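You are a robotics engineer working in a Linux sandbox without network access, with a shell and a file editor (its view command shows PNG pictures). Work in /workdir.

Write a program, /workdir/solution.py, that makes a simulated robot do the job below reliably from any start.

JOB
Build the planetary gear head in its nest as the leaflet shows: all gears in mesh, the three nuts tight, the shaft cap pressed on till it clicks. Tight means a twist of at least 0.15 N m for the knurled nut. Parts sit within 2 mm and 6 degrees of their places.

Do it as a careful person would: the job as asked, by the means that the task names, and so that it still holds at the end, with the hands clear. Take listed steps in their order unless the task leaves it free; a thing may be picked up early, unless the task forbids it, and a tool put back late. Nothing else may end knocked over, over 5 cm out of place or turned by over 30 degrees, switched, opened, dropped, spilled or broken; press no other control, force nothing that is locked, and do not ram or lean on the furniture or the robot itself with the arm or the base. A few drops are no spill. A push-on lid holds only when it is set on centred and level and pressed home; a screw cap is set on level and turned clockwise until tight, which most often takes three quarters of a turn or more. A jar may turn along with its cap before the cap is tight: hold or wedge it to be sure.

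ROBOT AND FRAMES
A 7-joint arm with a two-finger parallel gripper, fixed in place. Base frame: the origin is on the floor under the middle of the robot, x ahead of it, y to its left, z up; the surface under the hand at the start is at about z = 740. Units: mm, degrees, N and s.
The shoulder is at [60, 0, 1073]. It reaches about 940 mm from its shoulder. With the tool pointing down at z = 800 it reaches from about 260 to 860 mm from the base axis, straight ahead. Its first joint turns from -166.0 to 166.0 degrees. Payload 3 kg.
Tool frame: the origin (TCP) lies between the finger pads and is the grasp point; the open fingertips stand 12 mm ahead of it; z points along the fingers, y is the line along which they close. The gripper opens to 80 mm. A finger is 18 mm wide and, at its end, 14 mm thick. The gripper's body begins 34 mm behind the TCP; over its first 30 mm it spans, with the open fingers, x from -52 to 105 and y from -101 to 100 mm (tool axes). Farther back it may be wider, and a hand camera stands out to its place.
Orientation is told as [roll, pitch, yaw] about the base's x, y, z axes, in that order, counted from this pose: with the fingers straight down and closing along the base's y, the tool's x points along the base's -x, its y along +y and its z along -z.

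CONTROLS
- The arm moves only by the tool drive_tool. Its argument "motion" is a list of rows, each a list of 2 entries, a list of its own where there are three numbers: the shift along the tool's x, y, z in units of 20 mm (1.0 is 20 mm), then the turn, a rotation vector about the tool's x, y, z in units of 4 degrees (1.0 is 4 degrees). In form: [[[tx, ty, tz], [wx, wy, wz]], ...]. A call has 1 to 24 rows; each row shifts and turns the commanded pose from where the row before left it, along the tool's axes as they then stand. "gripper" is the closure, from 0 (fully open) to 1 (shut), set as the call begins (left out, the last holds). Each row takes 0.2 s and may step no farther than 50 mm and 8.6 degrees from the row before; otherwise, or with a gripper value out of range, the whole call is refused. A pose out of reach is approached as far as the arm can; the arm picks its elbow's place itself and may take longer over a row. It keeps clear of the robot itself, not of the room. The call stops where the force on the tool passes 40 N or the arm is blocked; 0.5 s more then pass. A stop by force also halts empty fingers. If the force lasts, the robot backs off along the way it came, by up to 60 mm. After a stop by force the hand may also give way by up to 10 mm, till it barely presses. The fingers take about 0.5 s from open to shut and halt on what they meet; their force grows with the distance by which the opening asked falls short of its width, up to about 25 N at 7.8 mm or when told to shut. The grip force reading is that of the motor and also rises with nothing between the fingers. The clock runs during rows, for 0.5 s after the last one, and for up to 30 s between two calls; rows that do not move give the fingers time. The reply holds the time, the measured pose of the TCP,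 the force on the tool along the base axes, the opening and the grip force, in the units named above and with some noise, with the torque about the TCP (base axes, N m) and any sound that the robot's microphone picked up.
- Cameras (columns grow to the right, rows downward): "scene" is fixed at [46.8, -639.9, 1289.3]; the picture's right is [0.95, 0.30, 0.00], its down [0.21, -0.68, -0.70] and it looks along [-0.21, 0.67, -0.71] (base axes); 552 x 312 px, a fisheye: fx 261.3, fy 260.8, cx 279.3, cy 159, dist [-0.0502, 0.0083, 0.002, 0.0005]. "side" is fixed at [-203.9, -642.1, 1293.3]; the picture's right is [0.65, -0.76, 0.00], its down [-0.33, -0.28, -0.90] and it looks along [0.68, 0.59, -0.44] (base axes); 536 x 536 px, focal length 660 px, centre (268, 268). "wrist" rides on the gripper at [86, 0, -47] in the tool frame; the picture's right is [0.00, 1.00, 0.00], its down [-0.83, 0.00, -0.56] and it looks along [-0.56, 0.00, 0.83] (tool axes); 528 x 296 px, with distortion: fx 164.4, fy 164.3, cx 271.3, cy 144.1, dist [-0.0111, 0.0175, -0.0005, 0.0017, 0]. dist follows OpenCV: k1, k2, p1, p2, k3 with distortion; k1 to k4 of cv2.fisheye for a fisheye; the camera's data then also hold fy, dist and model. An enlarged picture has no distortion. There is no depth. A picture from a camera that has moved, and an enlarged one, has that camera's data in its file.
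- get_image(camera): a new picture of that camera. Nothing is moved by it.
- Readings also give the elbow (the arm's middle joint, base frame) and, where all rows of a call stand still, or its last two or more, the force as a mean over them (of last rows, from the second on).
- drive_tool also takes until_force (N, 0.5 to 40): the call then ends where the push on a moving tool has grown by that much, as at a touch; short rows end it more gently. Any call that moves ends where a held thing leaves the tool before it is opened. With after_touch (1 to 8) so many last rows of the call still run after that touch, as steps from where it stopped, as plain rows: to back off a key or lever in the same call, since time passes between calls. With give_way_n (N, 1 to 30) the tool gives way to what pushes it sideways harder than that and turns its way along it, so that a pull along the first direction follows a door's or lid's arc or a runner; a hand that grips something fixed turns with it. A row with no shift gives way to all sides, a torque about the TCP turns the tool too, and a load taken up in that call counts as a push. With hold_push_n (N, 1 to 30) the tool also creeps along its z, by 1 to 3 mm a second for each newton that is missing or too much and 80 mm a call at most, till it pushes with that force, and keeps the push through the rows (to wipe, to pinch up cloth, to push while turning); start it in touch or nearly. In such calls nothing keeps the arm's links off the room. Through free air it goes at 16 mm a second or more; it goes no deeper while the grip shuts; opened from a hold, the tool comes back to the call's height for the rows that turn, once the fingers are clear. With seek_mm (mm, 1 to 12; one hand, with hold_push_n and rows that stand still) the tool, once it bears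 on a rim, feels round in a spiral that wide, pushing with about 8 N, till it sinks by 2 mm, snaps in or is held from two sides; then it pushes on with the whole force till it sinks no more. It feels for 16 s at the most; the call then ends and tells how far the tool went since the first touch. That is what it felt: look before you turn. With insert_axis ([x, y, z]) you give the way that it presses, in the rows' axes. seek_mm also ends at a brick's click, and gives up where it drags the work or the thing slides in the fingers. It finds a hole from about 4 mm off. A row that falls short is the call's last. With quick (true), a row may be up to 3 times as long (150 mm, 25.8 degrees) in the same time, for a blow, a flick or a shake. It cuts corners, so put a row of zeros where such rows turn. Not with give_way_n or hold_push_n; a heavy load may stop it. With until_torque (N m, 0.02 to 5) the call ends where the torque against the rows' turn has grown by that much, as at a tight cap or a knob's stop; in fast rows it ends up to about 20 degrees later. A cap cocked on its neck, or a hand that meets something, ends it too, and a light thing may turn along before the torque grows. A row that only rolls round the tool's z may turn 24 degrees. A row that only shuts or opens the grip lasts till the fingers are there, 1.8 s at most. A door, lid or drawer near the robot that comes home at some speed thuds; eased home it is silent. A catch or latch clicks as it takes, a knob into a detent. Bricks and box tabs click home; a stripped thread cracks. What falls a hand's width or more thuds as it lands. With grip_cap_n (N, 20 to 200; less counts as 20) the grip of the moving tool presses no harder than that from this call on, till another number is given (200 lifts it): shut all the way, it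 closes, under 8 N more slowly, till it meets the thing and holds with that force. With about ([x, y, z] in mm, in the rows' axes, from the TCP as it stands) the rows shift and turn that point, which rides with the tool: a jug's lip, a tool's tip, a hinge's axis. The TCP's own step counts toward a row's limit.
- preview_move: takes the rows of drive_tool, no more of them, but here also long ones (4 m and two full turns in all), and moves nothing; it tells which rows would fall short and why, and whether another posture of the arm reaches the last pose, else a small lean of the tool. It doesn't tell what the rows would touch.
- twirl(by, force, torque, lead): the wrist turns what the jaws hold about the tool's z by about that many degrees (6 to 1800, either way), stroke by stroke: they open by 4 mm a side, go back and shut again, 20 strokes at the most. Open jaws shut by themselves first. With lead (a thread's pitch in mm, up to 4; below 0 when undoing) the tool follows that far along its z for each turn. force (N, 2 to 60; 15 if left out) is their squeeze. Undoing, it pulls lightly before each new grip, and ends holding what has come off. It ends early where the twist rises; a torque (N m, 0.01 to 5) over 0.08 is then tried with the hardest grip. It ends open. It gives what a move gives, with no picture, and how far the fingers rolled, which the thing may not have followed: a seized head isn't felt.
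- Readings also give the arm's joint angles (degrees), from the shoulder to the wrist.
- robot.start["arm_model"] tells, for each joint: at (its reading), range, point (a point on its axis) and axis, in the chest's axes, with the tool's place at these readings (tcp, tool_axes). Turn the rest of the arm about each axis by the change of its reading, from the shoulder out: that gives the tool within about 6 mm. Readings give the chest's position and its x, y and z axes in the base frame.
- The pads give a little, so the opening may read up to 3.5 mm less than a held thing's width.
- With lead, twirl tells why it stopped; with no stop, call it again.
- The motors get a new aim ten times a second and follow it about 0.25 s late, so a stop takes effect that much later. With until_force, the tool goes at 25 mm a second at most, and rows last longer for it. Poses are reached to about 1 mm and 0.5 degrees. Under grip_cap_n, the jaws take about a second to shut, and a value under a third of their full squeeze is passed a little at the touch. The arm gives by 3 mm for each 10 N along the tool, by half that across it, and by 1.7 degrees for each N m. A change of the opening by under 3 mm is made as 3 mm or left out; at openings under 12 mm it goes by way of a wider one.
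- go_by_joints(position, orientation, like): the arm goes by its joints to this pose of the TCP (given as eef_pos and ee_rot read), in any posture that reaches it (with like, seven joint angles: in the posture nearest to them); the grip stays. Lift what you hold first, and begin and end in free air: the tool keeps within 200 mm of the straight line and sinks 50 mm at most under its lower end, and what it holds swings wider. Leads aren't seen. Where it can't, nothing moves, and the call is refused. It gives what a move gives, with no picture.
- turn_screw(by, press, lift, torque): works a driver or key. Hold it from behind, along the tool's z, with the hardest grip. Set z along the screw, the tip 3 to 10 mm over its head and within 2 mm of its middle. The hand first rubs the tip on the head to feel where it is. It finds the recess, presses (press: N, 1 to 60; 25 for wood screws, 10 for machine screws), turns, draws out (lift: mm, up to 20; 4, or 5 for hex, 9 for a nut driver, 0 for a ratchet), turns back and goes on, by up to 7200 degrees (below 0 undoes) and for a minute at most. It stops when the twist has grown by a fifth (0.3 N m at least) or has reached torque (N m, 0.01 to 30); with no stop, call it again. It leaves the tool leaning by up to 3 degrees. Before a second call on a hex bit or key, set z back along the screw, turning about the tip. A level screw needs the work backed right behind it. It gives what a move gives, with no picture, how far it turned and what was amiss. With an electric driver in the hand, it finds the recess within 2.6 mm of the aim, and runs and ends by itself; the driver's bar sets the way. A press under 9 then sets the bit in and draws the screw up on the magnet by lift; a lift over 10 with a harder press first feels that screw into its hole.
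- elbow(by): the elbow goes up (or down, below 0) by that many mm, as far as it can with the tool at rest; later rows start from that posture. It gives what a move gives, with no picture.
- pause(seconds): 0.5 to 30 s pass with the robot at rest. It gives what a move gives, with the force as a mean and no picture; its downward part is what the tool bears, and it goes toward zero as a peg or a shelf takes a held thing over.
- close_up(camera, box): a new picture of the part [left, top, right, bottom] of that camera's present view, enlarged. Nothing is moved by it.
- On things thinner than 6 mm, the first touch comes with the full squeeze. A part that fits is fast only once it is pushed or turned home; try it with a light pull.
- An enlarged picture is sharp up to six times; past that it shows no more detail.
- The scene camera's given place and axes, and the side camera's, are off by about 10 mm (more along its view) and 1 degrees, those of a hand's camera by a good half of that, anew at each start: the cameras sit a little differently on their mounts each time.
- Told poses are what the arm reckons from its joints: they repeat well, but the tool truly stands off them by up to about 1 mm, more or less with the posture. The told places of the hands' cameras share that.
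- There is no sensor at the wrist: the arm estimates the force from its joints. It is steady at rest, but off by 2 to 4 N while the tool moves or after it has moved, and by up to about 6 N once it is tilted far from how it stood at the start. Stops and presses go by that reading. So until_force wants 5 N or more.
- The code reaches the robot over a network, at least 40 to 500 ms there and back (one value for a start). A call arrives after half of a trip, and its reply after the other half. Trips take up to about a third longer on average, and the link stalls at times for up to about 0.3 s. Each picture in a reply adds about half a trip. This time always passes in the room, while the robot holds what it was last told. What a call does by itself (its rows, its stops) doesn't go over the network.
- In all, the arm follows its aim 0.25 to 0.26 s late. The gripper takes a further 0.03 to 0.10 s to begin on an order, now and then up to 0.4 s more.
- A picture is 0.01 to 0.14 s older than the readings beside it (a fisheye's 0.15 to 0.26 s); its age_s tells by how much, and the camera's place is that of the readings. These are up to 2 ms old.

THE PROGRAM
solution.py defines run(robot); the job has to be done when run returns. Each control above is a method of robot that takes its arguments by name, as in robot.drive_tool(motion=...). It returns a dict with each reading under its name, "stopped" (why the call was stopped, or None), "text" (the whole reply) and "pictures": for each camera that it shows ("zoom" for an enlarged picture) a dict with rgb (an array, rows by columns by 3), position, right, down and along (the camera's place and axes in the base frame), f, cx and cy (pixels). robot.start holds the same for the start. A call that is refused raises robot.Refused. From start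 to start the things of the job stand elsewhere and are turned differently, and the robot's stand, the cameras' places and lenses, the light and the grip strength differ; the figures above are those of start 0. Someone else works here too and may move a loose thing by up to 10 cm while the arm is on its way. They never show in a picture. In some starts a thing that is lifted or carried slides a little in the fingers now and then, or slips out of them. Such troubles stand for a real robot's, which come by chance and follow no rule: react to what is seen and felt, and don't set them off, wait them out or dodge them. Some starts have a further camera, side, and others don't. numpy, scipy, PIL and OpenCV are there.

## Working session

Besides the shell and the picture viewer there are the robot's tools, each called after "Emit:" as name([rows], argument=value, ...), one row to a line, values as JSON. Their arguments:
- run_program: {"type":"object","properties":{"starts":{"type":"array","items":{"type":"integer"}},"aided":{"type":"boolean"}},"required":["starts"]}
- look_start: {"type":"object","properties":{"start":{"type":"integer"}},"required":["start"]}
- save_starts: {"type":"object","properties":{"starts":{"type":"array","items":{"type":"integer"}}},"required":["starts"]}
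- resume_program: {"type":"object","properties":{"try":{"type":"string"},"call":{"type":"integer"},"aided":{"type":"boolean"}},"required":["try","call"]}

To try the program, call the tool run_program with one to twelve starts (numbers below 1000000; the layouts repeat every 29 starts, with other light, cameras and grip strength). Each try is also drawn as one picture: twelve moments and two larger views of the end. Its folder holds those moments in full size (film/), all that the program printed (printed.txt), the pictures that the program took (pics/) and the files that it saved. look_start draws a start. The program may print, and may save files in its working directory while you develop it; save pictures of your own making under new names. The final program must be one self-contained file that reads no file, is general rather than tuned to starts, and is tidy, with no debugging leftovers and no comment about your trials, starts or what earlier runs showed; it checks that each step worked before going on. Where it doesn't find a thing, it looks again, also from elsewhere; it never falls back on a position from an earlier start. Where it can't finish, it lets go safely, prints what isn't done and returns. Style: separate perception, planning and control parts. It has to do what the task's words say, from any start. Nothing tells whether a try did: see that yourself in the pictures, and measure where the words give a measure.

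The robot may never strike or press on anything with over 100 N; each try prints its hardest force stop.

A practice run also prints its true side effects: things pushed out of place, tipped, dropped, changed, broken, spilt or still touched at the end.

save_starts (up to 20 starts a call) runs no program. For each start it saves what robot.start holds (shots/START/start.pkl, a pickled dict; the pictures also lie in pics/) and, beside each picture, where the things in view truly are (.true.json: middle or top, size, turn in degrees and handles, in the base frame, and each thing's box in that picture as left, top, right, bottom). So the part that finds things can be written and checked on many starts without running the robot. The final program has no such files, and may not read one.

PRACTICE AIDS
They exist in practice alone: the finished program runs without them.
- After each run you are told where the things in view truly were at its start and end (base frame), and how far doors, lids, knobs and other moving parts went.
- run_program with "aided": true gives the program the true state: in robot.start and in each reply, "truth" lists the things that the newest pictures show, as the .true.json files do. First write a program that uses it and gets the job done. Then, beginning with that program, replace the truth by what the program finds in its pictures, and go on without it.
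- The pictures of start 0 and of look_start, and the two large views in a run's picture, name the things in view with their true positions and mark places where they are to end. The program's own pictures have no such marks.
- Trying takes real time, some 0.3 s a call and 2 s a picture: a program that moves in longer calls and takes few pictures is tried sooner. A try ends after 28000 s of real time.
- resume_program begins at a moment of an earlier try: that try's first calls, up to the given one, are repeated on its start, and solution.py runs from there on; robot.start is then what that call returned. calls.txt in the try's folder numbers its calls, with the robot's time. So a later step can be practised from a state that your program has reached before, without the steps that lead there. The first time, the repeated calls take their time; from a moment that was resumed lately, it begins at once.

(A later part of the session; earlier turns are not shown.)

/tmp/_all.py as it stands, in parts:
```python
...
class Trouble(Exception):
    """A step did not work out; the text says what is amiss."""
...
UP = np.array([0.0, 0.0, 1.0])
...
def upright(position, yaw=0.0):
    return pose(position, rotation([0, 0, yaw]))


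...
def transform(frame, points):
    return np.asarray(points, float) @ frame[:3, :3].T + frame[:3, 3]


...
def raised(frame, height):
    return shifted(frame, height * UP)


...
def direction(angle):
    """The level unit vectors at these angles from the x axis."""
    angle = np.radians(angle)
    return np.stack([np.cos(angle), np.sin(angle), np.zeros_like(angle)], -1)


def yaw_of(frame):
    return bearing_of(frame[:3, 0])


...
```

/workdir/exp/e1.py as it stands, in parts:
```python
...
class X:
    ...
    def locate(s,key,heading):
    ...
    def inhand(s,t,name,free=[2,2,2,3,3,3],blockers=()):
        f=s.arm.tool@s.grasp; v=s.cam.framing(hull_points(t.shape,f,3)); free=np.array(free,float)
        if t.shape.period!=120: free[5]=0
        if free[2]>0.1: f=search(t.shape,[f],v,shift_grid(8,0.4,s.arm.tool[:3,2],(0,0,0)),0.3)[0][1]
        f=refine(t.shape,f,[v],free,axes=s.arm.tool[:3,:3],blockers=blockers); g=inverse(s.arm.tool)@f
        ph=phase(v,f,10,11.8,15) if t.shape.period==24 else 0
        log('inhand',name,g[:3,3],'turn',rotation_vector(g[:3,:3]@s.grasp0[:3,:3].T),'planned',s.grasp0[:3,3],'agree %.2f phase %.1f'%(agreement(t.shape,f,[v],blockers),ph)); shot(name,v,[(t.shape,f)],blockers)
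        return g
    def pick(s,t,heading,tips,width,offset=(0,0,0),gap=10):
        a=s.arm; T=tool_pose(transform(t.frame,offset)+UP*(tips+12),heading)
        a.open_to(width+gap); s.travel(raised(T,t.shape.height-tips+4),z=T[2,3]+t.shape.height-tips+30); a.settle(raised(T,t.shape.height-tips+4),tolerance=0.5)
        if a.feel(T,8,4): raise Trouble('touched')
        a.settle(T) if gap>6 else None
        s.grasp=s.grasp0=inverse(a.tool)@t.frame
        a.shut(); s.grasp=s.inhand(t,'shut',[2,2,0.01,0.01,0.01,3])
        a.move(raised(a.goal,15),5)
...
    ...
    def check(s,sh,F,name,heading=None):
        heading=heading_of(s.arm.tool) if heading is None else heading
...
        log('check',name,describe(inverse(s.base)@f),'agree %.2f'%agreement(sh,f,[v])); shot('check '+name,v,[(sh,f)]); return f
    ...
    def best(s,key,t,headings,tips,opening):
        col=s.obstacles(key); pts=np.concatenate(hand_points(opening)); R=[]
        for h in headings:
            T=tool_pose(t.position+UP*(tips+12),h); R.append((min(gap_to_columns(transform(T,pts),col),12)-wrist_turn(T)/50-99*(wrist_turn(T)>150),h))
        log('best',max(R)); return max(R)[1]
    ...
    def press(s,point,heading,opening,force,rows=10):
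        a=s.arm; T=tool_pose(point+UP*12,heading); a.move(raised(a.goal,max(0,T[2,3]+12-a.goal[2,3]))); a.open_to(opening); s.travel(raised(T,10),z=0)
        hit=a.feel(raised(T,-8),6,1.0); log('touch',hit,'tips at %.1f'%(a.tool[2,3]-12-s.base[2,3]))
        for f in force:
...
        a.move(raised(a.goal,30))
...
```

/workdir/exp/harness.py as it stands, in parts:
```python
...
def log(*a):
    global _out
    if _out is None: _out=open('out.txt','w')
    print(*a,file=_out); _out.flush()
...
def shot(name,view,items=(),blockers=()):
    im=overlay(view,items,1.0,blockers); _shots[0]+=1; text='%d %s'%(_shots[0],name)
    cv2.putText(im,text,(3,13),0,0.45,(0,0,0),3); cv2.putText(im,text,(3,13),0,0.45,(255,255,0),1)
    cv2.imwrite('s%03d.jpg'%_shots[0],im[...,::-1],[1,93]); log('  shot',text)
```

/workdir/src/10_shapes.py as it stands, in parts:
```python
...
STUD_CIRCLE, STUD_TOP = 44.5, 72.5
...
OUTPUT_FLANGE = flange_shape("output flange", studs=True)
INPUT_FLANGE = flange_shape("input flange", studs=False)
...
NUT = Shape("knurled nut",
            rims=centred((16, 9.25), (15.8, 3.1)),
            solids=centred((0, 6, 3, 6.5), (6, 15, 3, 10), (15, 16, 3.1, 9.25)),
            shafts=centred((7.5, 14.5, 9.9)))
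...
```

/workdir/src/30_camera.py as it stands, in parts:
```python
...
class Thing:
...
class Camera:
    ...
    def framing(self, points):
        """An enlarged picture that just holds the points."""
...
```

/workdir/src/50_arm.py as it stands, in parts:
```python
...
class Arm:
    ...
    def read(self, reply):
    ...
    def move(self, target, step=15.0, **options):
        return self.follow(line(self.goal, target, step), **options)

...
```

```bash
cd /workdir; cat exp/harness.py exp/e1.py
```

```text
import pickle, base64, zlib, time, traceback, json
np.set_printoptions(precision=2,suppress=True,linewidth=200)
STATE=None; CALL0=0
_out=None
def log(*a):
    global _out
    if _out is None: _out=open('out.txt','w')
    print(*a,file=_out); _out.flush()
def describe(f): return '[%.2f %.2f %.2f] yaw %.1f tilt %.1f'%(*f[:3,3],yaw_of(f),tilt_of(f))
class Spy:
    def __init__(s,robot): s._r=robot; s.n=CALL0; s.start=robot.start; s.Refused=robot.Refused
    def __getattr__(s,name):
        fn=getattr(s._r,name)
        def call(**kw):
            r=fn(**kw); s.n+=1
            if 'eef_pos' in r:
                k={a:b for a,b in kw.items() if a!='motion'}
                extra=[l for l in r['text'].split('\n') if l.split(':')[0] not in ('t','eef_pos','ee_rot','force','mean force','wrist_torque','grip_width','grip_force','joint angles','elbow','chest position','chest axes','stops so far') and not l.startswith('joints allow')]
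                extra=[l.replace('the force on the tool changed by as much as was asked; the call ended there','TOUCH')[:230] for l in extra]
                log(('   #' if k or extra else '    .')+('%d %s n%d %s t%.0f %s %s F%s w%.1f g%.0f J7=%.0f '%(s.n,name[:5],len(kw.get('motion',[])),' '.join('%s=%.3g'%(a[:5],b) if np.isscalar(b) else a for a,b in k.items()),r['t'],r['eef_pos'],r['ee_rot'],[round(x) for x in r.get('mean force',r['force'])],r['grip_width'],r['grip_force'],r['joint angles'][6])).replace(',','')+' | '.join(extra))
            return r
        return call
def overlay(view,items,sc=1.0,blockers=()):
    im=cv2.resize(view.rgb,None,fx=sc,fy=sc,interpolation=cv2.INTER_CUBIC)
    for shape,frame in items:
        p,t=outline(shape,frame,view,blockers)
        for q in (view.project(transform(frame,p)) if len(p) else []):
            q=((q+0.5)*sc-0.5).round().astype(int)
            if 0<=q[0]<im.shape[1]-1 and 0<=q[1]<im.shape[0]-1: im[q[1]:q[1]+1,q[0]:q[0]+2]=(255,0,0)
    return im
_shots=[0]
def shot(name,view,items=(),blockers=()):
    im=overlay(view,items,1.0,blockers); _shots[0]+=1; text='%d %s'%(_shots[0],name)
    cv2.putText(im,text,(3,13),0,0.45,(0,0,0),3); cv2.putText(im,text,(3,13),0,0.45,(255,255,0),1)
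    cv2.imwrite('s%03d.jpg'%_shots[0],im[...,::-1],[1,93]); log('  shot',text)
TABLE=740.
P0=dict(of=(OUTPUT_FLANGE,607.4,150,-175.5),b1=(BEARING,347.6,145.5,0),b2=(BEARING,609,494,0),oc=(OUTPUT_CARRIER,468.3,-23,-42.4),sc=(STAGE_CARRIER,379.6,-75.2,-21.9),
  tall=(TALL_RING,486.2,225,85.3),short=(SHORT_RING,577,-68.3,7.8),s1=(STEEL_PLANET,383.6,331.7,0),s2=(STEEL_PLANET,554,569,0),s3=(STEEL_PLANET,660,409,0),
  n1=(NYLON_PLANET,302,-256.9,0),n2=(NYLON_PLANET,491,-404,0),n3=(NYLON_PLANET,601,57,0),pin=(PINION,450.7,-201.7,0),iff=(INPUT_FLANGE,598.9,-286.7,-147.6),
  nut1=(NUT,286,-182.8,0),nut2=(NUT,413,-220,0),nut3=(NUT,357,17.5,0),cap=(CAP,502.5,-227.7,0))
def phase(v,f,r,z,n):
    a=np.arange(720)/2; P=transform(f,r*direction(a)+z*UP); g=v.sample(v.tone,v.project(P)[None])[0][:,[0,2]].sum(1); ok=v.shows(P)
    g=g-ndimage.uniform_filter1d(g,int(720/n),mode='wrap'); c=(g*np.exp(1j*np.radians(a*n)))[ok].mean()
    return np.degrees(np.angle(c))/n
class X:
    def __init__(s,robot):
        s.robot=Spy(robot); s.arm=Arm(s.robot); s.cam=Camera(s.robot,s.arm); s.cam.mount=np.array([2.66,-2.17,-2.56,-0.27,0.01,0.12]); s.cam.model.set_mount(s.cam.mount)
        s.nest=upright([461.11,99.1,740],-0.1); s.base=raised(s.nest,NEST_TOP); s.st={}
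        if STATE: s.st=pickle.loads(zlib.decompress(base64.b64decode(STATE))); s.arm.goal=s.st['goal']; s.h=s.st['h']
        else: s.h=0
    def save(s,name):
        s.st.update(goal=s.arm.goal,h=s.h); pickle.dump(s.st,open('st_%s.pkl'%name,'wb')); log('== saved',name,'call',s.robot.n)
    def travel(s,T,z=930,step=30):
        a=s.arm; g=a.goal; h1=heading_of(T); az=bearing_of(T[:3,3]-[60,0,0]); h1=az+wrap(h1-az-45)+45
        az0=bearing_of(g[:3,3]-[60,0,0]); h0=az0+wrap(heading_of(g)-az0-45)+45
        up=raised(g,max(0,z-g[2,3])); over=raised(T,max(0,z-T[2,3])); path=line(g,up,20)
        n=int(np.ceil(max(1,np.linalg.norm(over[:3,3]-up[:3,3])/step,abs(h1-h0)/8)))
        path+=[tool_pose(up[:3,3]+(over[:3,3]-up[:3,3])*k/n,h0+(h1-h0)*k/n) for k in range(1,n+1)]
        path+=line(path[-1],T,20)+[T]
        if not a.follow(path): raise Trouble('travel stopped')
    def locate(s,key,heading):
        sh,x,y,yaw=P0[key]; f=upright([x,y,TABLE],yaw)
        back=10 if sh.radius<20 else 28
        s.travel(tool_pose(f[:3,3]+direction(heading)*(86-back)+UP*(sh.height+75 if sh.height<60 else 140),heading))
        v=s.cam.framing(hull_points(sh,f,8))
        sc,f=search(sh,[f],v,shift_grid(12,0.7),0.5)[0]
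        f=refine(sh,f,[v],[2,2,0.3,0,0,2 if sh.period==120 else 0])
        if sh.period==24: f=f@upright([0,0,0],phase(v,f,10,11.8,15))
        log('located',key,describe(f),'score %.2f agree %.2f'%(sc,agreement(sh,f,[v]))); shot('loc '+key,v,[(sh,f)])
        return Thing(sh,f)
    def inhand(s,t,name,free=[2,2,2,3,3,3],blockers=()):
        f=s.arm.tool@s.grasp; v=s.cam.framing(hull_points(t.shape,f,3)); free=np.array(free,float)
        if t.shape.period!=120: free[5]=0
        if free[2]>0.1: f=search(t.shape,[f],v,shift_grid(8,0.4,s.arm.tool[:3,2],(0,0,0)),0.3)[0][1]
        f=refine(t.shape,f,[v],free,axes=s.arm.tool[:3,:3],blockers=blockers); g=inverse(s.arm.tool)@f
        ph=phase(v,f,10,11.8,15) if t.shape.period==24 else 0
        log('inhand',name,g[:3,3],'turn',rotation_vector(g[:3,:3]@s.grasp0[:3,:3].T),'planned',s.grasp0[:3,3],'agree %.2f phase %.1f'%(agreement(t.shape,f,[v],blockers),ph)); shot(name,v,[(t.shape,f)],blockers)
        return g
    def pick(s,t,heading,tips,width,offset=(0,0,0),gap=10):
        a=s.arm; T=tool_pose(transform(t.frame,offset)+UP*(tips+12),heading)
        a.open_to(width+gap); s.travel(raised(T,t.shape.height-tips+4),z=T[2,3]+t.shape.height-tips+30); a.settle(raised(T,t.shape.height-tips+4),tolerance=0.5)
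        if a.feel(T,8,4): raise Trouble('touched')
        a.settle(T) if gap>6 else None
        s.grasp=s.grasp0=inverse(a.tool)@t.frame
        a.shut(); s.grasp=s.inhand(t,'shut',[2,2,0.01,0.01,0.01,3])
        a.move(raised(a.goal,15),5)
    def insert(s,t,F,entry,release,width,gap=8,force=8,tries=3):
        a=s.arm
        s.travel(raised(F,entry+8)@inverse(s.grasp)); g=s.inhand(t,'hover',[.3,1,.5,1,1,3])
        s.grasp=g; T=F@inverse(g); a.settle(raised(T,entry+2),g[:3,3])
        for k in range(tries):
            hit=a.feel(raised(T,release),force+2*k); now=inverse(F)@a.tool@g; log('insert hit',hit,describe(now))
            if not hit or now[2,3]<max(release,0)+1: break
            T=shifted(T,(a.tool[:3,3]-T[:3,3])*[1,1,0]); a.move(raised(T,now[2,3]+0.5))
        s.inhand(t,'inserted'); return hit,now[2,3]
    def check(s,sh,F,name,heading=None):
        heading=heading_of(s.arm.tool) if heading is None else heading
        s.travel(tool_pose(F[:3,3]+direction(heading)*10+UP*max(sh.height+40,s.base[2,3]+100-F[2,3]),heading),z=0)
        v=s.cam.framing(hull_points(sh,F,8)); f=search(sh,[F],v,shift_grid(8,0.4,UP,(0,0,0)),0.3)[0][1]; f=refine(sh,f,[v],[0.3,0.3,4,1,1,3 if sh.period==120 else 0])
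        log('check',name,describe(inverse(s.base)@f),'agree %.2f'%agreement(sh,f,[v])); shot('check '+name,v,[(sh,f)]); return f
    def push(s,point,heading,opening,force=10,start=14):
        a=s.arm; T=tool_pose(point+UP*12,heading); a.move(raised(a.goal,max(0,T[2,3]+start-a.goal[2,3]))); a.open_to(opening); a.move(raised(T,start))
        hit=a.feel(raised(T,-5),force); log('push',hit,'tips at %.1f'%(a.tool[2,3]-12-s.base[2,3])); a.move(raised(a.goal,20))
    def obstacles(s,key):
        done=s.st.setdefault('done',[]); done.append(key)
        T=[Thing(sh,upright([x,y,TABLE],yaw)) for k,(sh,x,y,yaw) in P0.items() if k not in done]+[Thing(NEST,s.nest),Thing(OUTPUT_FLANGE,s.base),Thing(HOLDER,upright([580.7,243.5,740]))]
        return columns_of(T)
    def best(s,key,t,headings,tips,opening):
        col=s.obstacles(key); pts=np.concatenate(hand_points(opening)); R=[]
        for h in headings:
            T=tool_pose(t.position+UP*(tips+12),h); R.append((min(gap_to_columns(transform(T,pts),col),12)-wrist_turn(T)/50-99*(wrist_turn(T)>150),h))
        log('best',max(R)); return max(R)[1]
    def flange(s):
        t=s.locate('of',0); s.obstacles('of')
        t.frame=t.frame@upright([0,0,0],240); h=yaw_of(t.frame)
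        s.pick(t,h,50,6,(44.5,0,0),gap=20)
        F=s.base@upright([0,0,0],0)
        s.insert(t,F,8,-3,6); s.arm.open_to(24); s.arm.move(raised(s.arm.goal,40)); s.check(t.shape,F,'flange'); s.save('flange')
    def bearing(s,key,z,h=0):
        t=s.locate(key,0 if key=='b1' else 200); s.pick(t,s.best(key,t,range(0,360,15),2.5,42),2.5,32); F=s.base@upright([0,0,z],h+heading_of(s.arm.tool)*-1)
        hit,dz=s.insert(t,F,7 if key=='b1' else 24,4,32,tries=1); s.arm.open_to(40); s.arm.move(raised(s.arm.goal,30)); s.press(F[:3,3]+[1 if key=='b1' else 0,0,15],h,15,[15,28]); s.check(t.shape,F,'bearing'); s.save(key)
    def carrier(s,key,z,tips,entry,release,yaw=None):
        t=s.locate(key,0); h=s.best(key,t,range(0,360,15),tips,65); s.pick(t,h,tips,55); F=s.base@upright([0,0,z],yaw_of(t.frame)-h)
        hit,z=s.insert(t,F,entry,release,55); s.arm.open_to(63); s.arm.move(raised(s.arm.goal,30)); s.st['c']=s.check(t.shape,F,key); s.save(key)
    def ring(s,key,z,tips,width=76,gap=4,entry=None):
        t=s.locate(key,0); h=s.best(key,t,yaw_of(t.frame)+np.arange(6)*60,tips,width+gap); k=round((h-yaw_of(t.frame))/120+0.01); t.frame=t.frame@upright([0,0,0],120*k)
        s.pick(t,h,tips,width,gap=gap); F=s.base@upright([0,0,z],0)
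        hit,z=s.insert(t,F,entry or 72.5-z,-3,76); s.arm.open_to(width+gap); s.arm.move(raised(s.arm.goal,30)); s.check(t.shape,F,key); s.save(key)
    def planet(s,key,k,carrier,plate):
        sh,x,y,_=P0[key]; far=np.hypot(x-60,y)>650
        t=s.locate(key,bearing_of([x-60,y])+(180 if far else 0))
        C=s.st['c']=s.check(carrier,s.st['c'],'pins',0); C=upright([*s.base[:2,3],C[2,3]],yaw_of(C))
        h=s.best(key,t,yaw_of(t.frame)+90+np.arange(30)*12,4,35); s.pick(t,h,4,24)
        th=yaw_of(C)+120*k; P=s.base[:3,3]+PIN_CIRCLE*direction(th)+UP*plate
        ph=th+(yaw_of(s.nest)-th)*42/15; rel=yaw_of(t.frame)-h
        opts=[(abs(wrap(ph+24*n-rel-th,180))+wrist_turn(tool_pose(P,ph+24*n-rel))/30,ph+24*n) for n in range(15)]
        F=upright(P,min(opts)[1]); log('planet heading off radial',wrap(min(opts)[1]-rel-th,180))
        hit,z=s.insert(t,F,12,7,24,tries=2); s.arm.open_to(32); s.arm.move(raised(s.arm.goal,30)); s.check(t.shape,F,key); s.save(key)
    def pinion(s):
        t=s.locate('pin',0); h=s.best('pin',t,range(0,360,15),27,24); s.pick(t,h,27,12); F=s.base@upright([0,0,44.6],yaw_of(t.frame)-h)
        hit,z=s.insert(t,F,12,-3,12); s.arm.open_to(22); s.arm.move(raised(s.arm.goal,40)); s.check(t.shape,F,'pinion'); s.save('pinion')
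    def press(s,point,heading,opening,force,rows=10):
        a=s.arm; T=tool_pose(point+UP*12,heading); a.move(raised(a.goal,max(0,T[2,3]+12-a.goal[2,3]))); a.open_to(opening); s.travel(raised(T,10),z=0)
        hit=a.feel(raised(T,-8),6,1.0); log('touch',hit,'tips at %.1f'%(a.tool[2,3]-12-s.base[2,3]))
        for f in force:
            a.press(f,2.5); log('press',f,'tips at %.1f'%(a.tool[2,3]-12-s.base[2,3]),a.force)
        a.move(raised(a.goal,30))
    def nut(s,key,k):
        t=s.locate(key,0); h=s.best(key,t,range(0,360,15),10.5,30); s.pick(t,h,9,20)
        F=upright(transform(s.base,STUD_CIRCLE*direction(120*k)+UP*66),yaw_of(t.frame)-h+90)
        hit,z=s.insert(t,F,7,0,20,tries=1); s.save(key+'on')
    def cap(s):
        t=s.locate('cap',0); h=s.best('cap',t,range(0,360,15),3,28); s.pick(t,h,3,17)
        F=s.base@upright([0,0,80],yaw_of(t.frame)-h)
        hit,z=s.insert(t,F,13,0,17,tries=1); s.save('capon')
def run(robot):
    x=X(robot)
    try: STEPS(x)
    except Exception: log(traceback.format_exc())
```

```bash
cd /workdir; cat exp/e2.py exp/e3.py; cat tools/build.py tools/sheet.py tools/dev.py tools/truths.py; tail -30 runs/019_start0/out.txt | cut -c1-260
```

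```text
def STEPS(x):
    x.flange(); x.bearing('b1',11); x.carrier('oc',22.3-47.3,43,46,0); x.ring('tall',8,18)
    for k in range(3): x.planet('s%d'%(k+1),k,OUTPUT_CARRIER,27.3)
    x.carrier('sc',27.3,12,12,0); x.ring('short',39,6)
    for k in range(3): x.planet('n%d'%(k+1),k,STAGE_CARRIER,44.9)
    x.pinion(); x.ring('iff',58,9,40,10,34); x.nut('nut3',0)
    for k in range(2): x.arm.read(x.robot.twirl(by=1800,lead=1.0,torque=0.25,force=20))
def STEPS(x):
    a=x.arm
    x.flange(); x.ring('tall',8,18); x.ring('short',39,6); x.ring('iff',58,9,40,10,34)
    x.nut('nut3',0)
    for k in range(2):
        x.arm.read(x.robot.twirl(by=1800,lead=1.0,torque=0.25,force=20)); x.arm.goal=x.arm.tool; log(x.arm.text); shot('nut',x.cam.framing(transform(x.arm.tool,[[0,-25,30],[0,25,0]])))
    a.move(raised(a.goal,30))
    p=x.locate('pin',0)
    t=x.locate('cap',0); h=90; x.pick(t,h,3,17)
    F=raised(p.frame,35)@upright([0,0,0],yaw_of(t.frame)-h+90)
    hit,z=x.insert(t,F,12.5,0,17,tries=1)
    for f in (8,12,16,20,25,30):
        a.press(f,1.5); log('press',f,a.tool[2,3],a.force); x.inhand(t,'cap%d'%f,[.3,1,.5,1,1,3])
import sys, glob, base64, pickle, zlib
src=''.join(open(f).read() for f in sorted(glob.glob('/workdir/src/*.py')))
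args=sys.argv[1:]
if args:
    src+='\n\n'+open('/workdir/exp/harness.py').read()
    for a in args:
        if a.endswith('.pkl'): src+='\nSTATE=%r\n'%base64.b64encode(zlib.compress(open(a,'rb').read()))
        elif a.endswith('.py'): src+='\n\n'+open(a).read()
        else: src+='\n'+a+'\n'
open('/workdir/solution.py','w').write(src); compile(src,'solution.py','exec'); print('built',len(src.splitlines()),'lines')
import sys,glob,cv2,numpy as np
run=glob.glob('/workdir/runs/%03d_*'%int(sys.argv[1]))[0]
ids=[]
for a in sys.argv[2:]:
    if '-' in a: x,y=a.split('-'); ids+=range(int(x),int(y)+1)
    else: ids.append(int(a))
import os
fs=[f for f in (run+'/s%03d.jpg'%i for i in ids) if os.path.exists(f)] if ids else sorted(glob.glob(run+'/s[0-9]*.jpg'))
ims=[cv2.imread(f) for f in fs]; cols=3 if len(ims)>4 else 2
H=max(i.shape[0] for i in ims); W=max(i.shape[1] for i in ims)
o=[cv2.copyMakeBorder(i,0,H-i.shape[0],0,W-i.shape[1],0) for i in ims]
while len(o)%cols: o.append(np.zeros_like(o[0]))
cv2.imwrite('/workdir/view/a.png',np.vstack([np.hstack(o[i:i+cols]) for i in range(0,len(o),cols)])); print(len(ims))
import glob, json, pickle, os, sys, time
src=''.join(open(f).read() for f in sorted(glob.glob('/workdir/src/*.py')))
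open('/tmp/_all.py','w').write(src)
exec(compile(src,'/tmp/_all.py','exec'))
np.set_printoptions(precision=2,suppress=True,linewidth=170)
def old_view(e,mount=np.zeros(6)):
    return View(e[1],pose(e[2],e[3]),e[5] if len(e)>5 else 80,mount)
def overlay(view,items,sc=1.0,blockers=(),crop=None):
    im=cv2.resize(view.rgb,None,fx=sc,fy=sc,interpolation=cv2.INTER_CUBIC)
    for shape,frame in items:
        p,t=outline(shape,frame,view,blockers)
        for q in view.project(transform(frame,p)):
            q=((q+0.5)*sc-0.5).round().astype(int)
            if 0<=q[0]<im.shape[1]-1 and 0<=q[1]<im.shape[0]-1: im[q[1]:q[1]+(2 if sc>1.4 else 1),q[0]:q[0]+(2 if sc>1.4 else 1)]=(255,0,0)
    return im
def label(im,text):
    im=np.ascontiguousarray(im); cv2.putText(im,text,(3,13),0,0.45,(0,0,0),3); cv2.putText(im,text,(3,13),0,0.45,(255,255,0),1); return im
def grid(ims,cols,out='/workdir/view/a.png'):
    H=max(i.shape[0] for i in ims); W=max(i.shape[1] for i in ims)
    o=[cv2.copyMakeBorder(i,0,H-i.shape[0],0,W-i.shape[1],0) for i in ims]
    while len(o)%cols: o.append(np.zeros_like(o[0]))
    cv2.imwrite(out,np.vstack([np.hstack(o[i:i+cols]) for i in range(0,len(o),cols)])[...,::-1])
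def describe(f): return '[%.2f %.2f %.2f] yaw %.1f tilt %.1f'%(*f[:3,3],yaw_of(f),tilt_of(f))
import json, glob, numpy as np, collections
def things(s):
    out={}
    for f in glob.glob(f'/workdir/shots/{s}/pics/*.true.json'):
        for t in json.load(open(f))['things']:
            out[(t['name'],tuple(t['centre']))]=t
    return list(out.values())
if __name__=='__main__':
    st=collections.defaultdict(list)
    for s in range(32):
        T=things(s)
        c=collections.Counter(t['name'] for t in T)
        r=[np.hypot(*t['centre'][:2]) for t in T]; a=[np.degrees(np.arctan2(t['centre'][1],t['centre'][0])) for t in T]
        print(s,len(T),'r %.0f-%.0f'%(min(r),max(r)),'az %.0f..%.0f'%(min(a),max(a)),'z',min(t['foot_top_z'][0] for t in T),[(t['name'],t['tilt'],t['foot_top_z']) for t in T if t['tilt']>2])
        for t in T: st[t['name']].append((tuple(t['size']),t['tilt'],tuple(t['foot_top_z']), tuple(k for k in t if k not in('name','centre','size','yaw','tilt','foot_top_z','box'))))
    for k,v in st.items(): print(k,collections.Counter(v))
    .71 drive n10  t121 [599.4 -286.6 773.9] [-0.1 -0.1 32.5] F[0 0 0] w50.0 g0 J7=-41 
    .72 drive n6  t123 [599.3 -286.6 773.9] [-0.1 -0.1 32.4] F[2 1 -1] w50.0 g0 J7=-41 
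    .73 drive n6  t124 [598.9 -286.6 773.5] [-0.1 -0.1 32.4] F[2 0 0] w50.0 g0 J7=-41 
   #74 drive n4 until=8 t126 [599.1 -286.7 762.0] [-0.1 -0.1 32.5] F[-2 0 -1] w50.0 g0 J7=-40 
    .75 drive n6  t127 [599.4 -286.7 761.8] [-0.1 -0.1 32.5] F[1 -1 0] w50.0 g0 J7=-40 
    .76 drive n6  t129 [598.9 -287.3 761.5] [-0.1 -0.1 32.5] F[-1 -1 -1] w50.0 g0 J7=-40 
    .77 drive n6  t131 [598.7 -286.5 760.9] [-0.1 -0.1 32.4] F[1 -1 0] w50.0 g0 J7=-40 
   #78 drive n1 gripp=1 t132 [598.8 -286.5 760.8] [-0.1 -0.1 32.4] F[1 -1 0] w39.7 g25 J7=-40 
inhand shut [ 0.08 -0.53 20.58] turn [0.   0.   0.05] planned [ 0.14 -0.2  20.58] agree 0.69 phase 0.0
  shot 17 shut
    .80 drive n4  t134 [599.0 -286.4 775.8] [-0.1 -0.1 32.5] F[1 -2 -2] w39.7 g25 J7=-41 
   #81 drive n24  t135 [598.9 -286.3 858.6] [0.2 0.1 32.4] F[1 0 1] w0.0 g20 J7=-45 stopped in row 5: the held thing left the tool; the commanded pose is now the measured one
Traceback (most recent call last):
  File "solution.py", line 885, in run
    try: STEPS(x)
         ~~~~~^^^
  File "solution.py", line 891, in STEPS
    x.flange(); x.ring('tall',8,18); x.ring('short',39,6); x.ring('iff',58,9,40,10,34)
                                                           ~~~~~~^^^^^^^^^^^^^^^^^^^^^
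  File "solution.py", line 855, in ring
    hit,z=s.insert(t,F,entry or 72.5-z,-3,76); s.arm.open_to(width+gap); s.arm.move(raised(s.arm.goal,30)); s.check(t.shape,F,key); s.save(key)
          ~~~~~~~~^^^^^^^^^^^^^^^^^^^^^^^^^^^
  File "solution.py", line 816, in insert
    s.travel(raised(F,entry+8)@inverse(s.grasp)); g=s.inhand(t,'hover',[.3,1,.5,1,1,3])
    ~~~~~~~~^^^^^^^^^^^^^^^^^^^^^^^^^^^^^^^^^^^^
  File "solution.py", line 787, in travel
    if not a.follow(path): raise Trouble('travel stopped')
                           ^^^^^^^^^^^^^^^^^^^^^^^^^^^^^^^
<run_path>.Trouble: travel stopped
```

```bash
cd /workdir; cat > exp/e3.py <<'EOF'
def STEPS(x):
    a=x.arm
    def retry(fn,*args):
        for k in range(3):
            try: return fn(*args)
            except Trouble as e: log('TROUBLE',e); a.move(raised(a.goal,30))
        raise Trouble('gave up')
    retry(x.flange); retry(x.ring,'tall',8,18); retry(x.ring,'short',39,6); retry(x.ring,'iff',58,9,40,10,34)
    retry(x.nut,'nut3',0)
    for k in range(2):
        x.arm.read(x.robot.twirl(by=1800,lead=1.0,torque=0.25,force=20)); x.arm.goal=x.arm.tool; log(x.arm.text); shot('nut',x.cam.framing(transform(x.arm.tool,[[0,-25,30],[0,25,0]])))
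    a.move(raised(a.goal,30))
    x.check(NUT,upright(transform(x.base,STUD_CIRCLE*direction(0)+UP*66)),'nut')
    p=x.locate('pin',0)
    t=x.locate('cap',0); h=90; x.pick(t,h,3,17)
    F=raised(p.frame,35)@upright([0,0,0],yaw_of(t.frame)-h+90)
    hit,z=x.insert(t,F,12.5,0,17,tries=1)
    for f in (8,12,16,20,25,30):
        a.press(f,1.5); log('press',f,a.tool[2,3],a.force); x.inhand(t,'cap%d'%f,[.3,1,.5,1,1,3])
EOF
python3 tools/build.py exp/e1.py exp/e3.py
```

```text
built 907 lines
```

Emit:
run_program(starts=[0])

```text
start 0: the program ran to its end; ended at 165 s after 97 calls; force stops 3, the hardest at 126 N; side effects: none; picture: runs/020_start0/film.png
truly, at the start (base frame, mm): output flange middle [599.0, 150.0, 776.0], turned -176.0 degrees; gear head bearing middle [608.0, 494.0, 745.0], turned -171.0 degrees; gear head bearing middle [346.0, 146.0, 745.0], turned -129.0 degrees; output carrier middle [467.0, -22.0, 772.0], turned -102.0 degrees; stage carrier middle [379.0, -74.0, 755.0], turned 158.0 degrees; tall ring gear middle [485.0, 233.0, 755.0], turned 85.0 degrees; short ring gear middle [583.0, -66.0, 749.0], turned 8.0 degrees; steel planet gear middle [382.0, 332.0, 746.0], turned 1.0 degrees; steel planet gear middle [553.0, 569.0, 746.0], turned 71.0 degrees; steel planet gear middle [659.0, 409.0, 746.0], turned -26.0 degrees; nylon planet gear middle [490.0, -404.0, 746.0], turned 29.0 degrees; nylon planet gear middle [600.0, 57.0, 746.0], turned -104.0 degrees; nylon planet gear middle [301.0, -256.0, 746.0], turned -103.0 degrees; input pinion middle [450.0, -201.0, 763.0], turned 115.0 degrees; input flange middle [592.0, -289.0, 749.0], turned -148.0 degrees; knurled nut middle [285.0, -182.0, 748.0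], turned 165.0 degrees
truly, at the end (base frame, mm): output flange middle [456.0, 106.0, 810.0], turned 120.0 degrees; gear head bearing middle [608.0, 494.0, 745.0], turned -171.0 degrees; gear head bearing middle [346.0, 146.0, 745.0], turned -129.0 degrees; output carrier middle [467.0, -22.0, 772.0], turned -102.0 degrees; stage carrier middle [379.0, -74.0, 755.0], turned 158.0 degrees; tall ring gear middle [467.0, 100.0, 797.0], turned 0.0 degrees; short ring gear middle [467.0, 99.0, 822.0], turned 0.0 degrees; steel planet gear middle [382.0, 332.0, 746.0], turned 1.0 degrees; steel planet gear middle [553.0, 569.0, 746.0], turned 71.0 degrees; steel planet gear middle [659.0, 409.0, 746.0], turned -26.0 degrees; nylon planet gear middle [490.0, -404.0, 746.0], turned 29.0 degrees; nylon planet gear middle [600.0, 57.0, 746.0], turned -104.0 degrees; nylon planet gear middle [301.0, -256.0, 746.0], turned -103.0 degrees; input pinion middle [450.0, -201.0, 763.0], turned 115.0 degrees; input flange middle [457.0, 106.0, 841.0], turned 120.0 degrees; knurled nut middle [285.0, -182.0, 748.0], turned 165.0 degrees
```

```bash
cd /workdir; grep -v '^    \.' runs/020_start0/out.txt | cut -c1-330 | tail -75
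```

```text
located tall [486.27 225.00 739.84] yaw 85.4 tilt 0.0 score 0.50 agree 0.66
  shot 6 loc tall
best (11.392856760765408, np.float64(85.37832895076788))
   #28 drive n1 gripp=0 t44 [544.2 225.5 846.6] [0.1 0.1 0.1] F[0 1 -1] w79.8 g0 J7=32 
   #31 drive n5 until=8 t51 [486.3 225.5 770.9] [-0.1 -0.1 85.3] F[0 -1 0] w79.8 g0 J7=-34 
   #32 drive n1 gripp=1 t52 [486.0 225.5 770.6] [-0.1 -0.1 85.3] F[0 -1 0] w75.8 g25 J7=-34 
inhand shut [-0.78 -0.47 31.05] turn [ 0.   -0.   -0.01] planned [ 0.55  0.04 31.06] agree 0.42 phase 0.0
  shot 7 shut
inhand hover [-0.72 -0.55 30.63] turn [ 0.09  0.05 -0.01] planned [ 0.55  0.04 31.06] agree 0.66 phase 0.0
  shot 8 hover
   #43 drive n24 until=8 t75 [460.0 99.8 843.6] [0.1 0.2 -0.3] F[2 -3 -4] w75.8 g26 J7=22 
   #44 drive n23 until=8 t80 [460.5 99.3 812.4] [0.0 0.2 -0.3] F[4 0 -6] w75.8 g25 J7=30 stopped in row 23: the force on the tool changed by as much as was asked; the commanded pose now lies on the row's line, as far along as the tool got
insert hit True [0.00 -0.36 -0.23] yaw -0.1 tilt 0.4
inhand inserted [-1.07 -0.31 30.6 ] turn [-0.05 -0.39 -0.07] planned [ 0.55  0.04 31.06] agree 0.59 phase 0.0
  shot 9 inserted
   #46 drive n1 gripp=0 t82 [460.2 100.1 812.5] [0.2 -0.3 -0.3] F[2 0 -3] w80.0 g0 J7=31 
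check tall [0.08 -0.15 7.56] yaw -0.3 tilt 0.1 agree 0.62
  shot 10 check tall
== saved tall call 49
located short [577.11 -68.24 739.85] yaw 7.7 tilt 0.0 score 0.61 agree 0.75
  shot 11 loc short
best (11.405149386651242, np.float64(7.740039665449431))
   #52 drive n1 gripp=0 t90 [634.9 -67.9 834.0] [0.2 0.0 0.1] F[-1 -1 1] w80.0 g0 J7=6 
   #54 drive n5 until=8 t94 [577.1 -68.0 758.3] [0.1 -0.1 7.9] F[1 -1 0] w80.0 g0 J7=3 
   #55 drive n1 gripp=1 t95 [577.0 -67.9 758.2] [0.1 -0.1 7.9] F[1 -1 0] w75.8 g25 J7=3 
inhand shut [-0.47 -0.67 18.45] turn [-0.   -0.   -0.07] planned [ 0.06 -0.27 18.45] agree 0.41 phase 0.0
  shot 12 shut
inhand hover [-0.1  -0.67 18.13] turn [-0.13 -0.2  -0.21] planned [ 0.06 -0.27 18.45] agree 0.59 phase 0.0
  shot 13 hover
   #61 drive n24 until=8 t105 [460.9 99.4 857.2] [0.2 0.0 -0.3] F[2 -2 -3] w75.8 g25 J7=19 stopped in row 9: the force on the tool changed by as much as was asked; the commanded pose now lies on the row's line, as far along as the tool got
insert hit True [-0.12 -0.30 26.07] yaw -0.1 tilt 0.3
   #63 drive n20 until=10 t111 [461.0 99.2 831.1] [0.2 0.0 -0.3] F[-1 2 -2] w75.8 g25 J7=27 stopped in row 20: the force on the tool changed by as much as was asked; the commanded pose now lies on the row's line, as far along as the tool got
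insert hit True [-0.02 -0.50 -0.03] yaw -0.1 tilt 0.3
inhand inserted [-0.09 -0.72 17.92] turn [ 0.01 -0.16 -0.14] planned [ 0.06 -0.27 18.45] agree 0.59 phase 0.0
  shot 14 inserted
   #65 drive n1 gripp=0 t112 [461.1 99.2 831.3] [0.2 0.0 -0.3] F[-1 1 0] w80.0 g0 J7=27 
check short [-0.13 -0.38 38.67] yaw -0.2 tilt 0.2 agree 0.66
  shot 15 check short
== saved short call 68
located iff [598.83 -286.66 740.19] yaw -147.6 tilt 0.0 score 0.61 agree 0.68
  shot 16 loc iff
best (11.691334911301718, np.float64(32.41999278996917))
   #72 drive n1 gripp=0.375 t122 [656.8 -287.0 832.1] [0.2 0.0 0.2] F[0 -1 0] w50.0 g0 J7=-15 
   #77 drive n4 until=8 t132 [599.0 -286.8 761.7] [-0.1 0.1 32.4] F[1 -1 1] w50.0 g0 J7=-42 
   #78 drive n1 gripp=1 t133 [598.9 -287.2 761.1] [-0.1 0.1 32.4] F[1 0 -1] w39.7 g25 J7=-42 
inhand shut [-0.87 -0.38 21.5 ] turn [ 0.  -0.  -0.2] planned [ 0.03  0.25 21.51] agree 0.53 phase 0.0
  shot 17 shut
inhand hover [-0.5   0.24 20.95] turn [-0.    0.09 -0.33] planned [ 0.03  0.25 21.51] agree 0.70 phase 0.0
  shot 18 hover
   #85 drive n24 until=8 t148 [460.6 99.3 853.0] [0.0 0.1 -60.2] F[1 0 -1] w39.7 g25 J7=83 
   #86 drive n2 until=8 t149 [460.6 99.2 852.5] [0.0 0.0 -60.2] F[1 -1 -1] w39.7 g25 J7=84 stopped in row 2: the force on the tool changed by as much as was asked; the commanded pose now lies on the row's line, as far along as the tool got
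insert hit True [-0.06 -0.21 -0.45] yaw 0.3 tilt 0.1
inhand inserted [-0.18  0.22 20.53] turn [-0.01  0.39 -0.15] planned [ 0.03  0.25 21.51] agree 0.66 phase 0.0
  shot 19 inserted
   #88 drive n1 gripp=0.375 t150 [460.6 99.2 852.5] [0.0 0.0 -60.2] F[0 -1 0] w49.8 g0 J7=84 
check iff [-0.53 -0.04 57.97] yaw 0.1 tilt 0.5 agree 0.59
  shot 20 check iff
== saved iff call 91
   #92 drive n18  t157 [433.3 17.1 852.6] [0.4 -0.1 0.3] F[-1 -1 2] w49.6 g0 J7=-1 stopped in row 17: the force on the tool passed its limit at 88 N (the readings are from after the stop); the commanded pose is now the measured one
TROUBLE travel stopped
   #94 drive n11  t161 [433.6 17.2 852.7] [-0.1 0.1 0.3] F[0 0 4] w49.6 g0 J7=1 stopped in row 10: the force on the tool passed its limit at 84 N (the readings are from after the stop); the commanded pose is now the measured one
TROUBLE travel stopped
   #96 drive n11  t164 [433.4 17.4 852.9] [-0.2 0.1 0.3] F[-2 0 5] w49.6 g0 J7=1 stopped in row 10: the force on the tool passed its limit at 126 N (the readings are from after the stop); the commanded pose is now the measured one
TROUBLE travel stopped
Traceback (most recent call last):
  File "solution.py", line 885, in run
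    try: STEPS(x)
         ~~~~~^^^
  File "solution.py", line 897, in STEPS
    retry(x.nut,'nut3',0)
    ~~~~~^^^^^^^^^^^^^^^^
  File "solution.py", line 895, in retry
    raise Trouble('gave up')
<run_path>.Trouble: gave up
```

View /workdir/runs/020_start0/film.png

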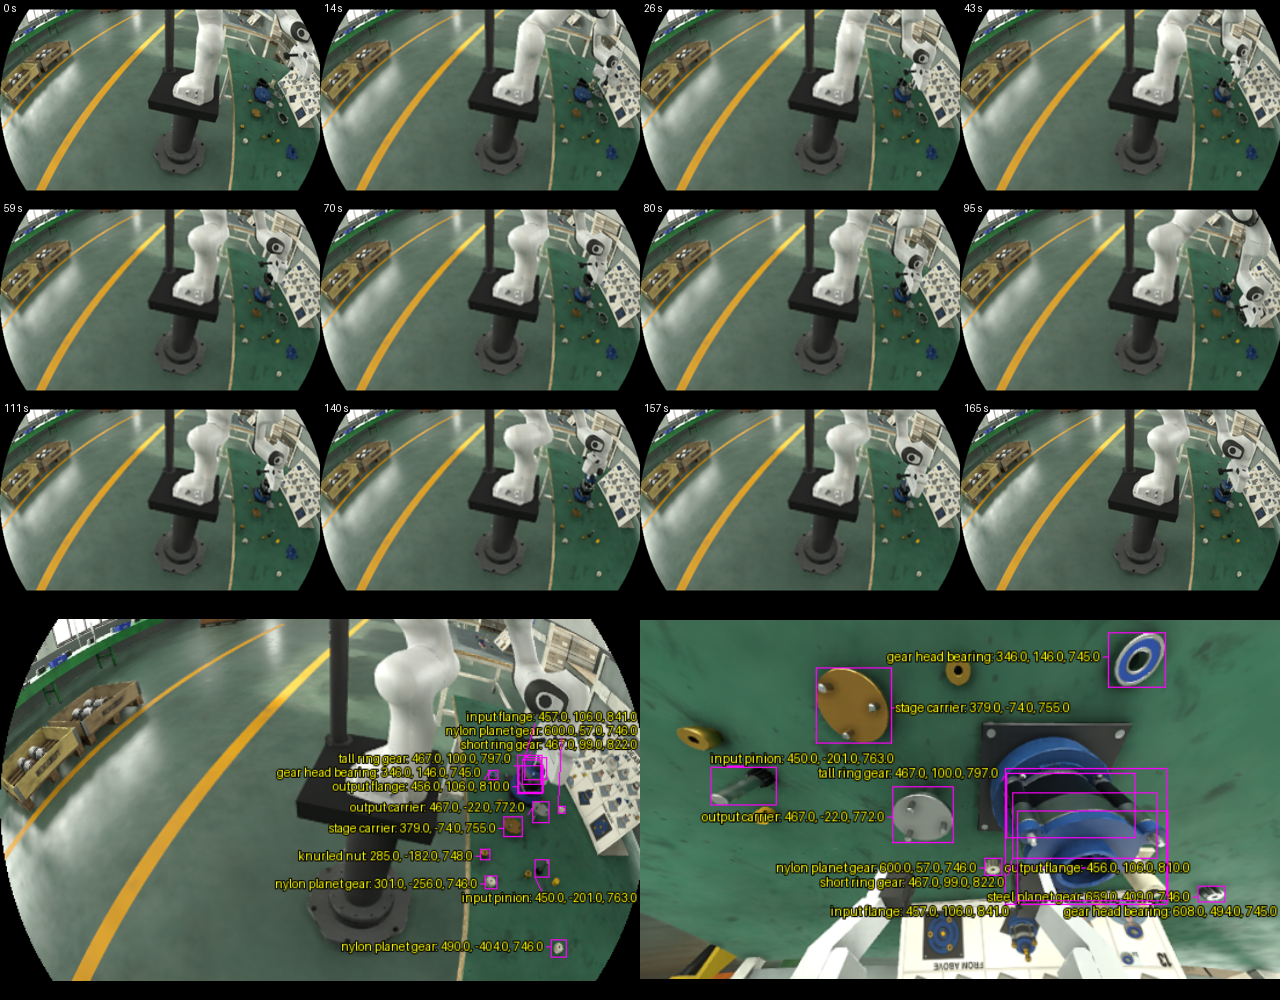

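```bash
cd /workdir; python3 - <<'EOF'
s=open('exp/e1.py').read()
s=s.replace("t=s.locate(key,0); h=s.best(key,t,range(0,360,15),10.5,30); s.pick(t,h,9,20)","t=s.locate(key,-90); h=s.best(key,t,range(0,360,15),9,30); s.pick(t,h,9,20)")
s=s.replace("Thing(OUTPUT_FLANGE,s.base),","Thing(OUTPUT_FLANGE,s.base),Thing(INPUT_FLANGE,raised(s.base,58)),")
open('exp/e1.py','w').write(s)
s=open('exp/e3.py').read()
s=s.replace("except Trouble as e: log('TROUBLE',e);","except Trouble as e:\n                log('TROUBLE',e)\n                if 'limit' in a.text: raise\n               ")
open('exp/e3.py','w').write(s)
EOF
cat exp/e3.py; python3 tools/build.py exp/e1.py exp/e3.py
```

```text
def STEPS(x):
    a=x.arm
    def retry(fn,*args):
        for k in range(3):
            try: return fn(*args)
            except Trouble as e:
                log('TROUBLE',e)
                if 'limit' in a.text: raise
                a.move(raised(a.goal,30))
        raise Trouble('gave up')
    retry(x.flange); retry(x.ring,'tall',8,18); retry(x.ring,'short',39,6); retry(x.ring,'iff',58,9,40,10,34)
    retry(x.nut,'nut3',0)
    for k in range(2):
        x.arm.read(x.robot.twirl(by=1800,lead=1.0,torque=0.25,force=20)); x.arm.goal=x.arm.tool; log(x.arm.text); shot('nut',x.cam.framing(transform(x.arm.tool,[[0,-25,30],[0,25,0]])))
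    a.move(raised(a.goal,30))
    x.check(NUT,upright(transform(x.base,STUD_CIRCLE*direction(0)+UP*66)),'nut')
    p=x.locate('pin',0)
    t=x.locate('cap',0); h=90; x.pick(t,h,3,17)
    F=raised(p.frame,35)@upright([0,0,0],yaw_of(t.frame)-h+90)
    hit,z=x.insert(t,F,12.5,0,17,tries=1)
    for f in (8,12,16,20,25,30):
        a.press(f,1.5); log('press',f,a.tool[2,3],a.force); x.inhand(t,'cap%d'%f,[.3,1,.5,1,1,3])
built 910 lines
```

Emit:
run_program(starts=[0])

```text
start 0: the program ran to its end; ended at 390 s after 165 calls; force stops 0; side effects: gear cap is still touched; picture: runs/021_start0/film.png
truly, at the start (base frame, mm): output flange middle [599.0, 150.0, 776.0], turned -176.0 degrees; gear head bearing middle [608.0, 494.0, 745.0], turned -171.0 degrees; gear head bearing middle [346.0, 146.0, 745.0], turned -129.0 degrees; output carrier middle [467.0, -22.0, 772.0], turned -102.0 degrees; stage carrier middle [379.0, -74.0, 755.0], turned 158.0 degrees; tall ring gear middle [485.0, 233.0, 755.0], turned 85.0 degrees; short ring gear middle [583.0, -66.0, 749.0], turned 8.0 degrees; steel planet gear middle [382.0, 332.0, 746.0], turned 1.0 degrees; steel planet gear middle [553.0, 569.0, 746.0], turned 71.0 degrees; steel planet gear middle [659.0, 409.0, 746.0], turned -26.0 degrees; nylon planet gear middle [490.0, -404.0, 746.0], turned 29.0 degrees; nylon planet gear middle [600.0, 57.0, 746.0], turned -104.0 degrees; nylon planet gear middle [301.0, -256.0, 746.0], turned -103.0 degrees; input pinion middle [450.0, -201.0, 763.0], turned 115.0 degrees; input flange middle [592.0, -289.0, 749.0], turned -148.0 degrees; knurled nut middle [285.0, -182.0, 748.0], turned 165.0 degrees
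truly, at the end (base frame, mm): output flange middle [457.0, 106.0, 810.0], turned 120.0 degrees; gear head bearing middle [608.0, 494.0, 745.0], turned -171.0 degrees; gear head bearing middle [346.0, 146.0, 745.0], turned -129.0 degrees; output carrier middle [467.0, -22.0, 772.0], turned -102.0 degrees; stage carrier middle [291.0, -123.0, 755.0], turned 162.0 degrees; tall ring gear middle [468.0, 100.0, 797.0], turned 0.0 degrees; short ring gear middle [467.0, 100.0, 822.0], turned 0.0 degrees; steel planet gear middle [382.0, 332.0, 746.0], turned 1.0 degrees; steel planet gear middle [553.0, 569.0, 746.0], turned 71.0 degrees; steel planet gear middle [659.0, 409.0, 746.0], turned -26.0 degrees; nylon planet gear middle [490.0, -404.0, 746.0], turned 29.0 degrees; nylon planet gear middle [600.0, 57.0, 746.0], turned -104.0 degrees; nylon planet gear middle [301.0, -256.0, 746.0], turned -103.0 degrees; input pinion middle [453.0, -202.0, 764.0], turned 115.0 degrees; input flange middle [457.0, 106.0, 841.0], turned 120.0 degrees; knurled nut middle [285.0, -182.0, 748.0], turned 165.0 degrees
```

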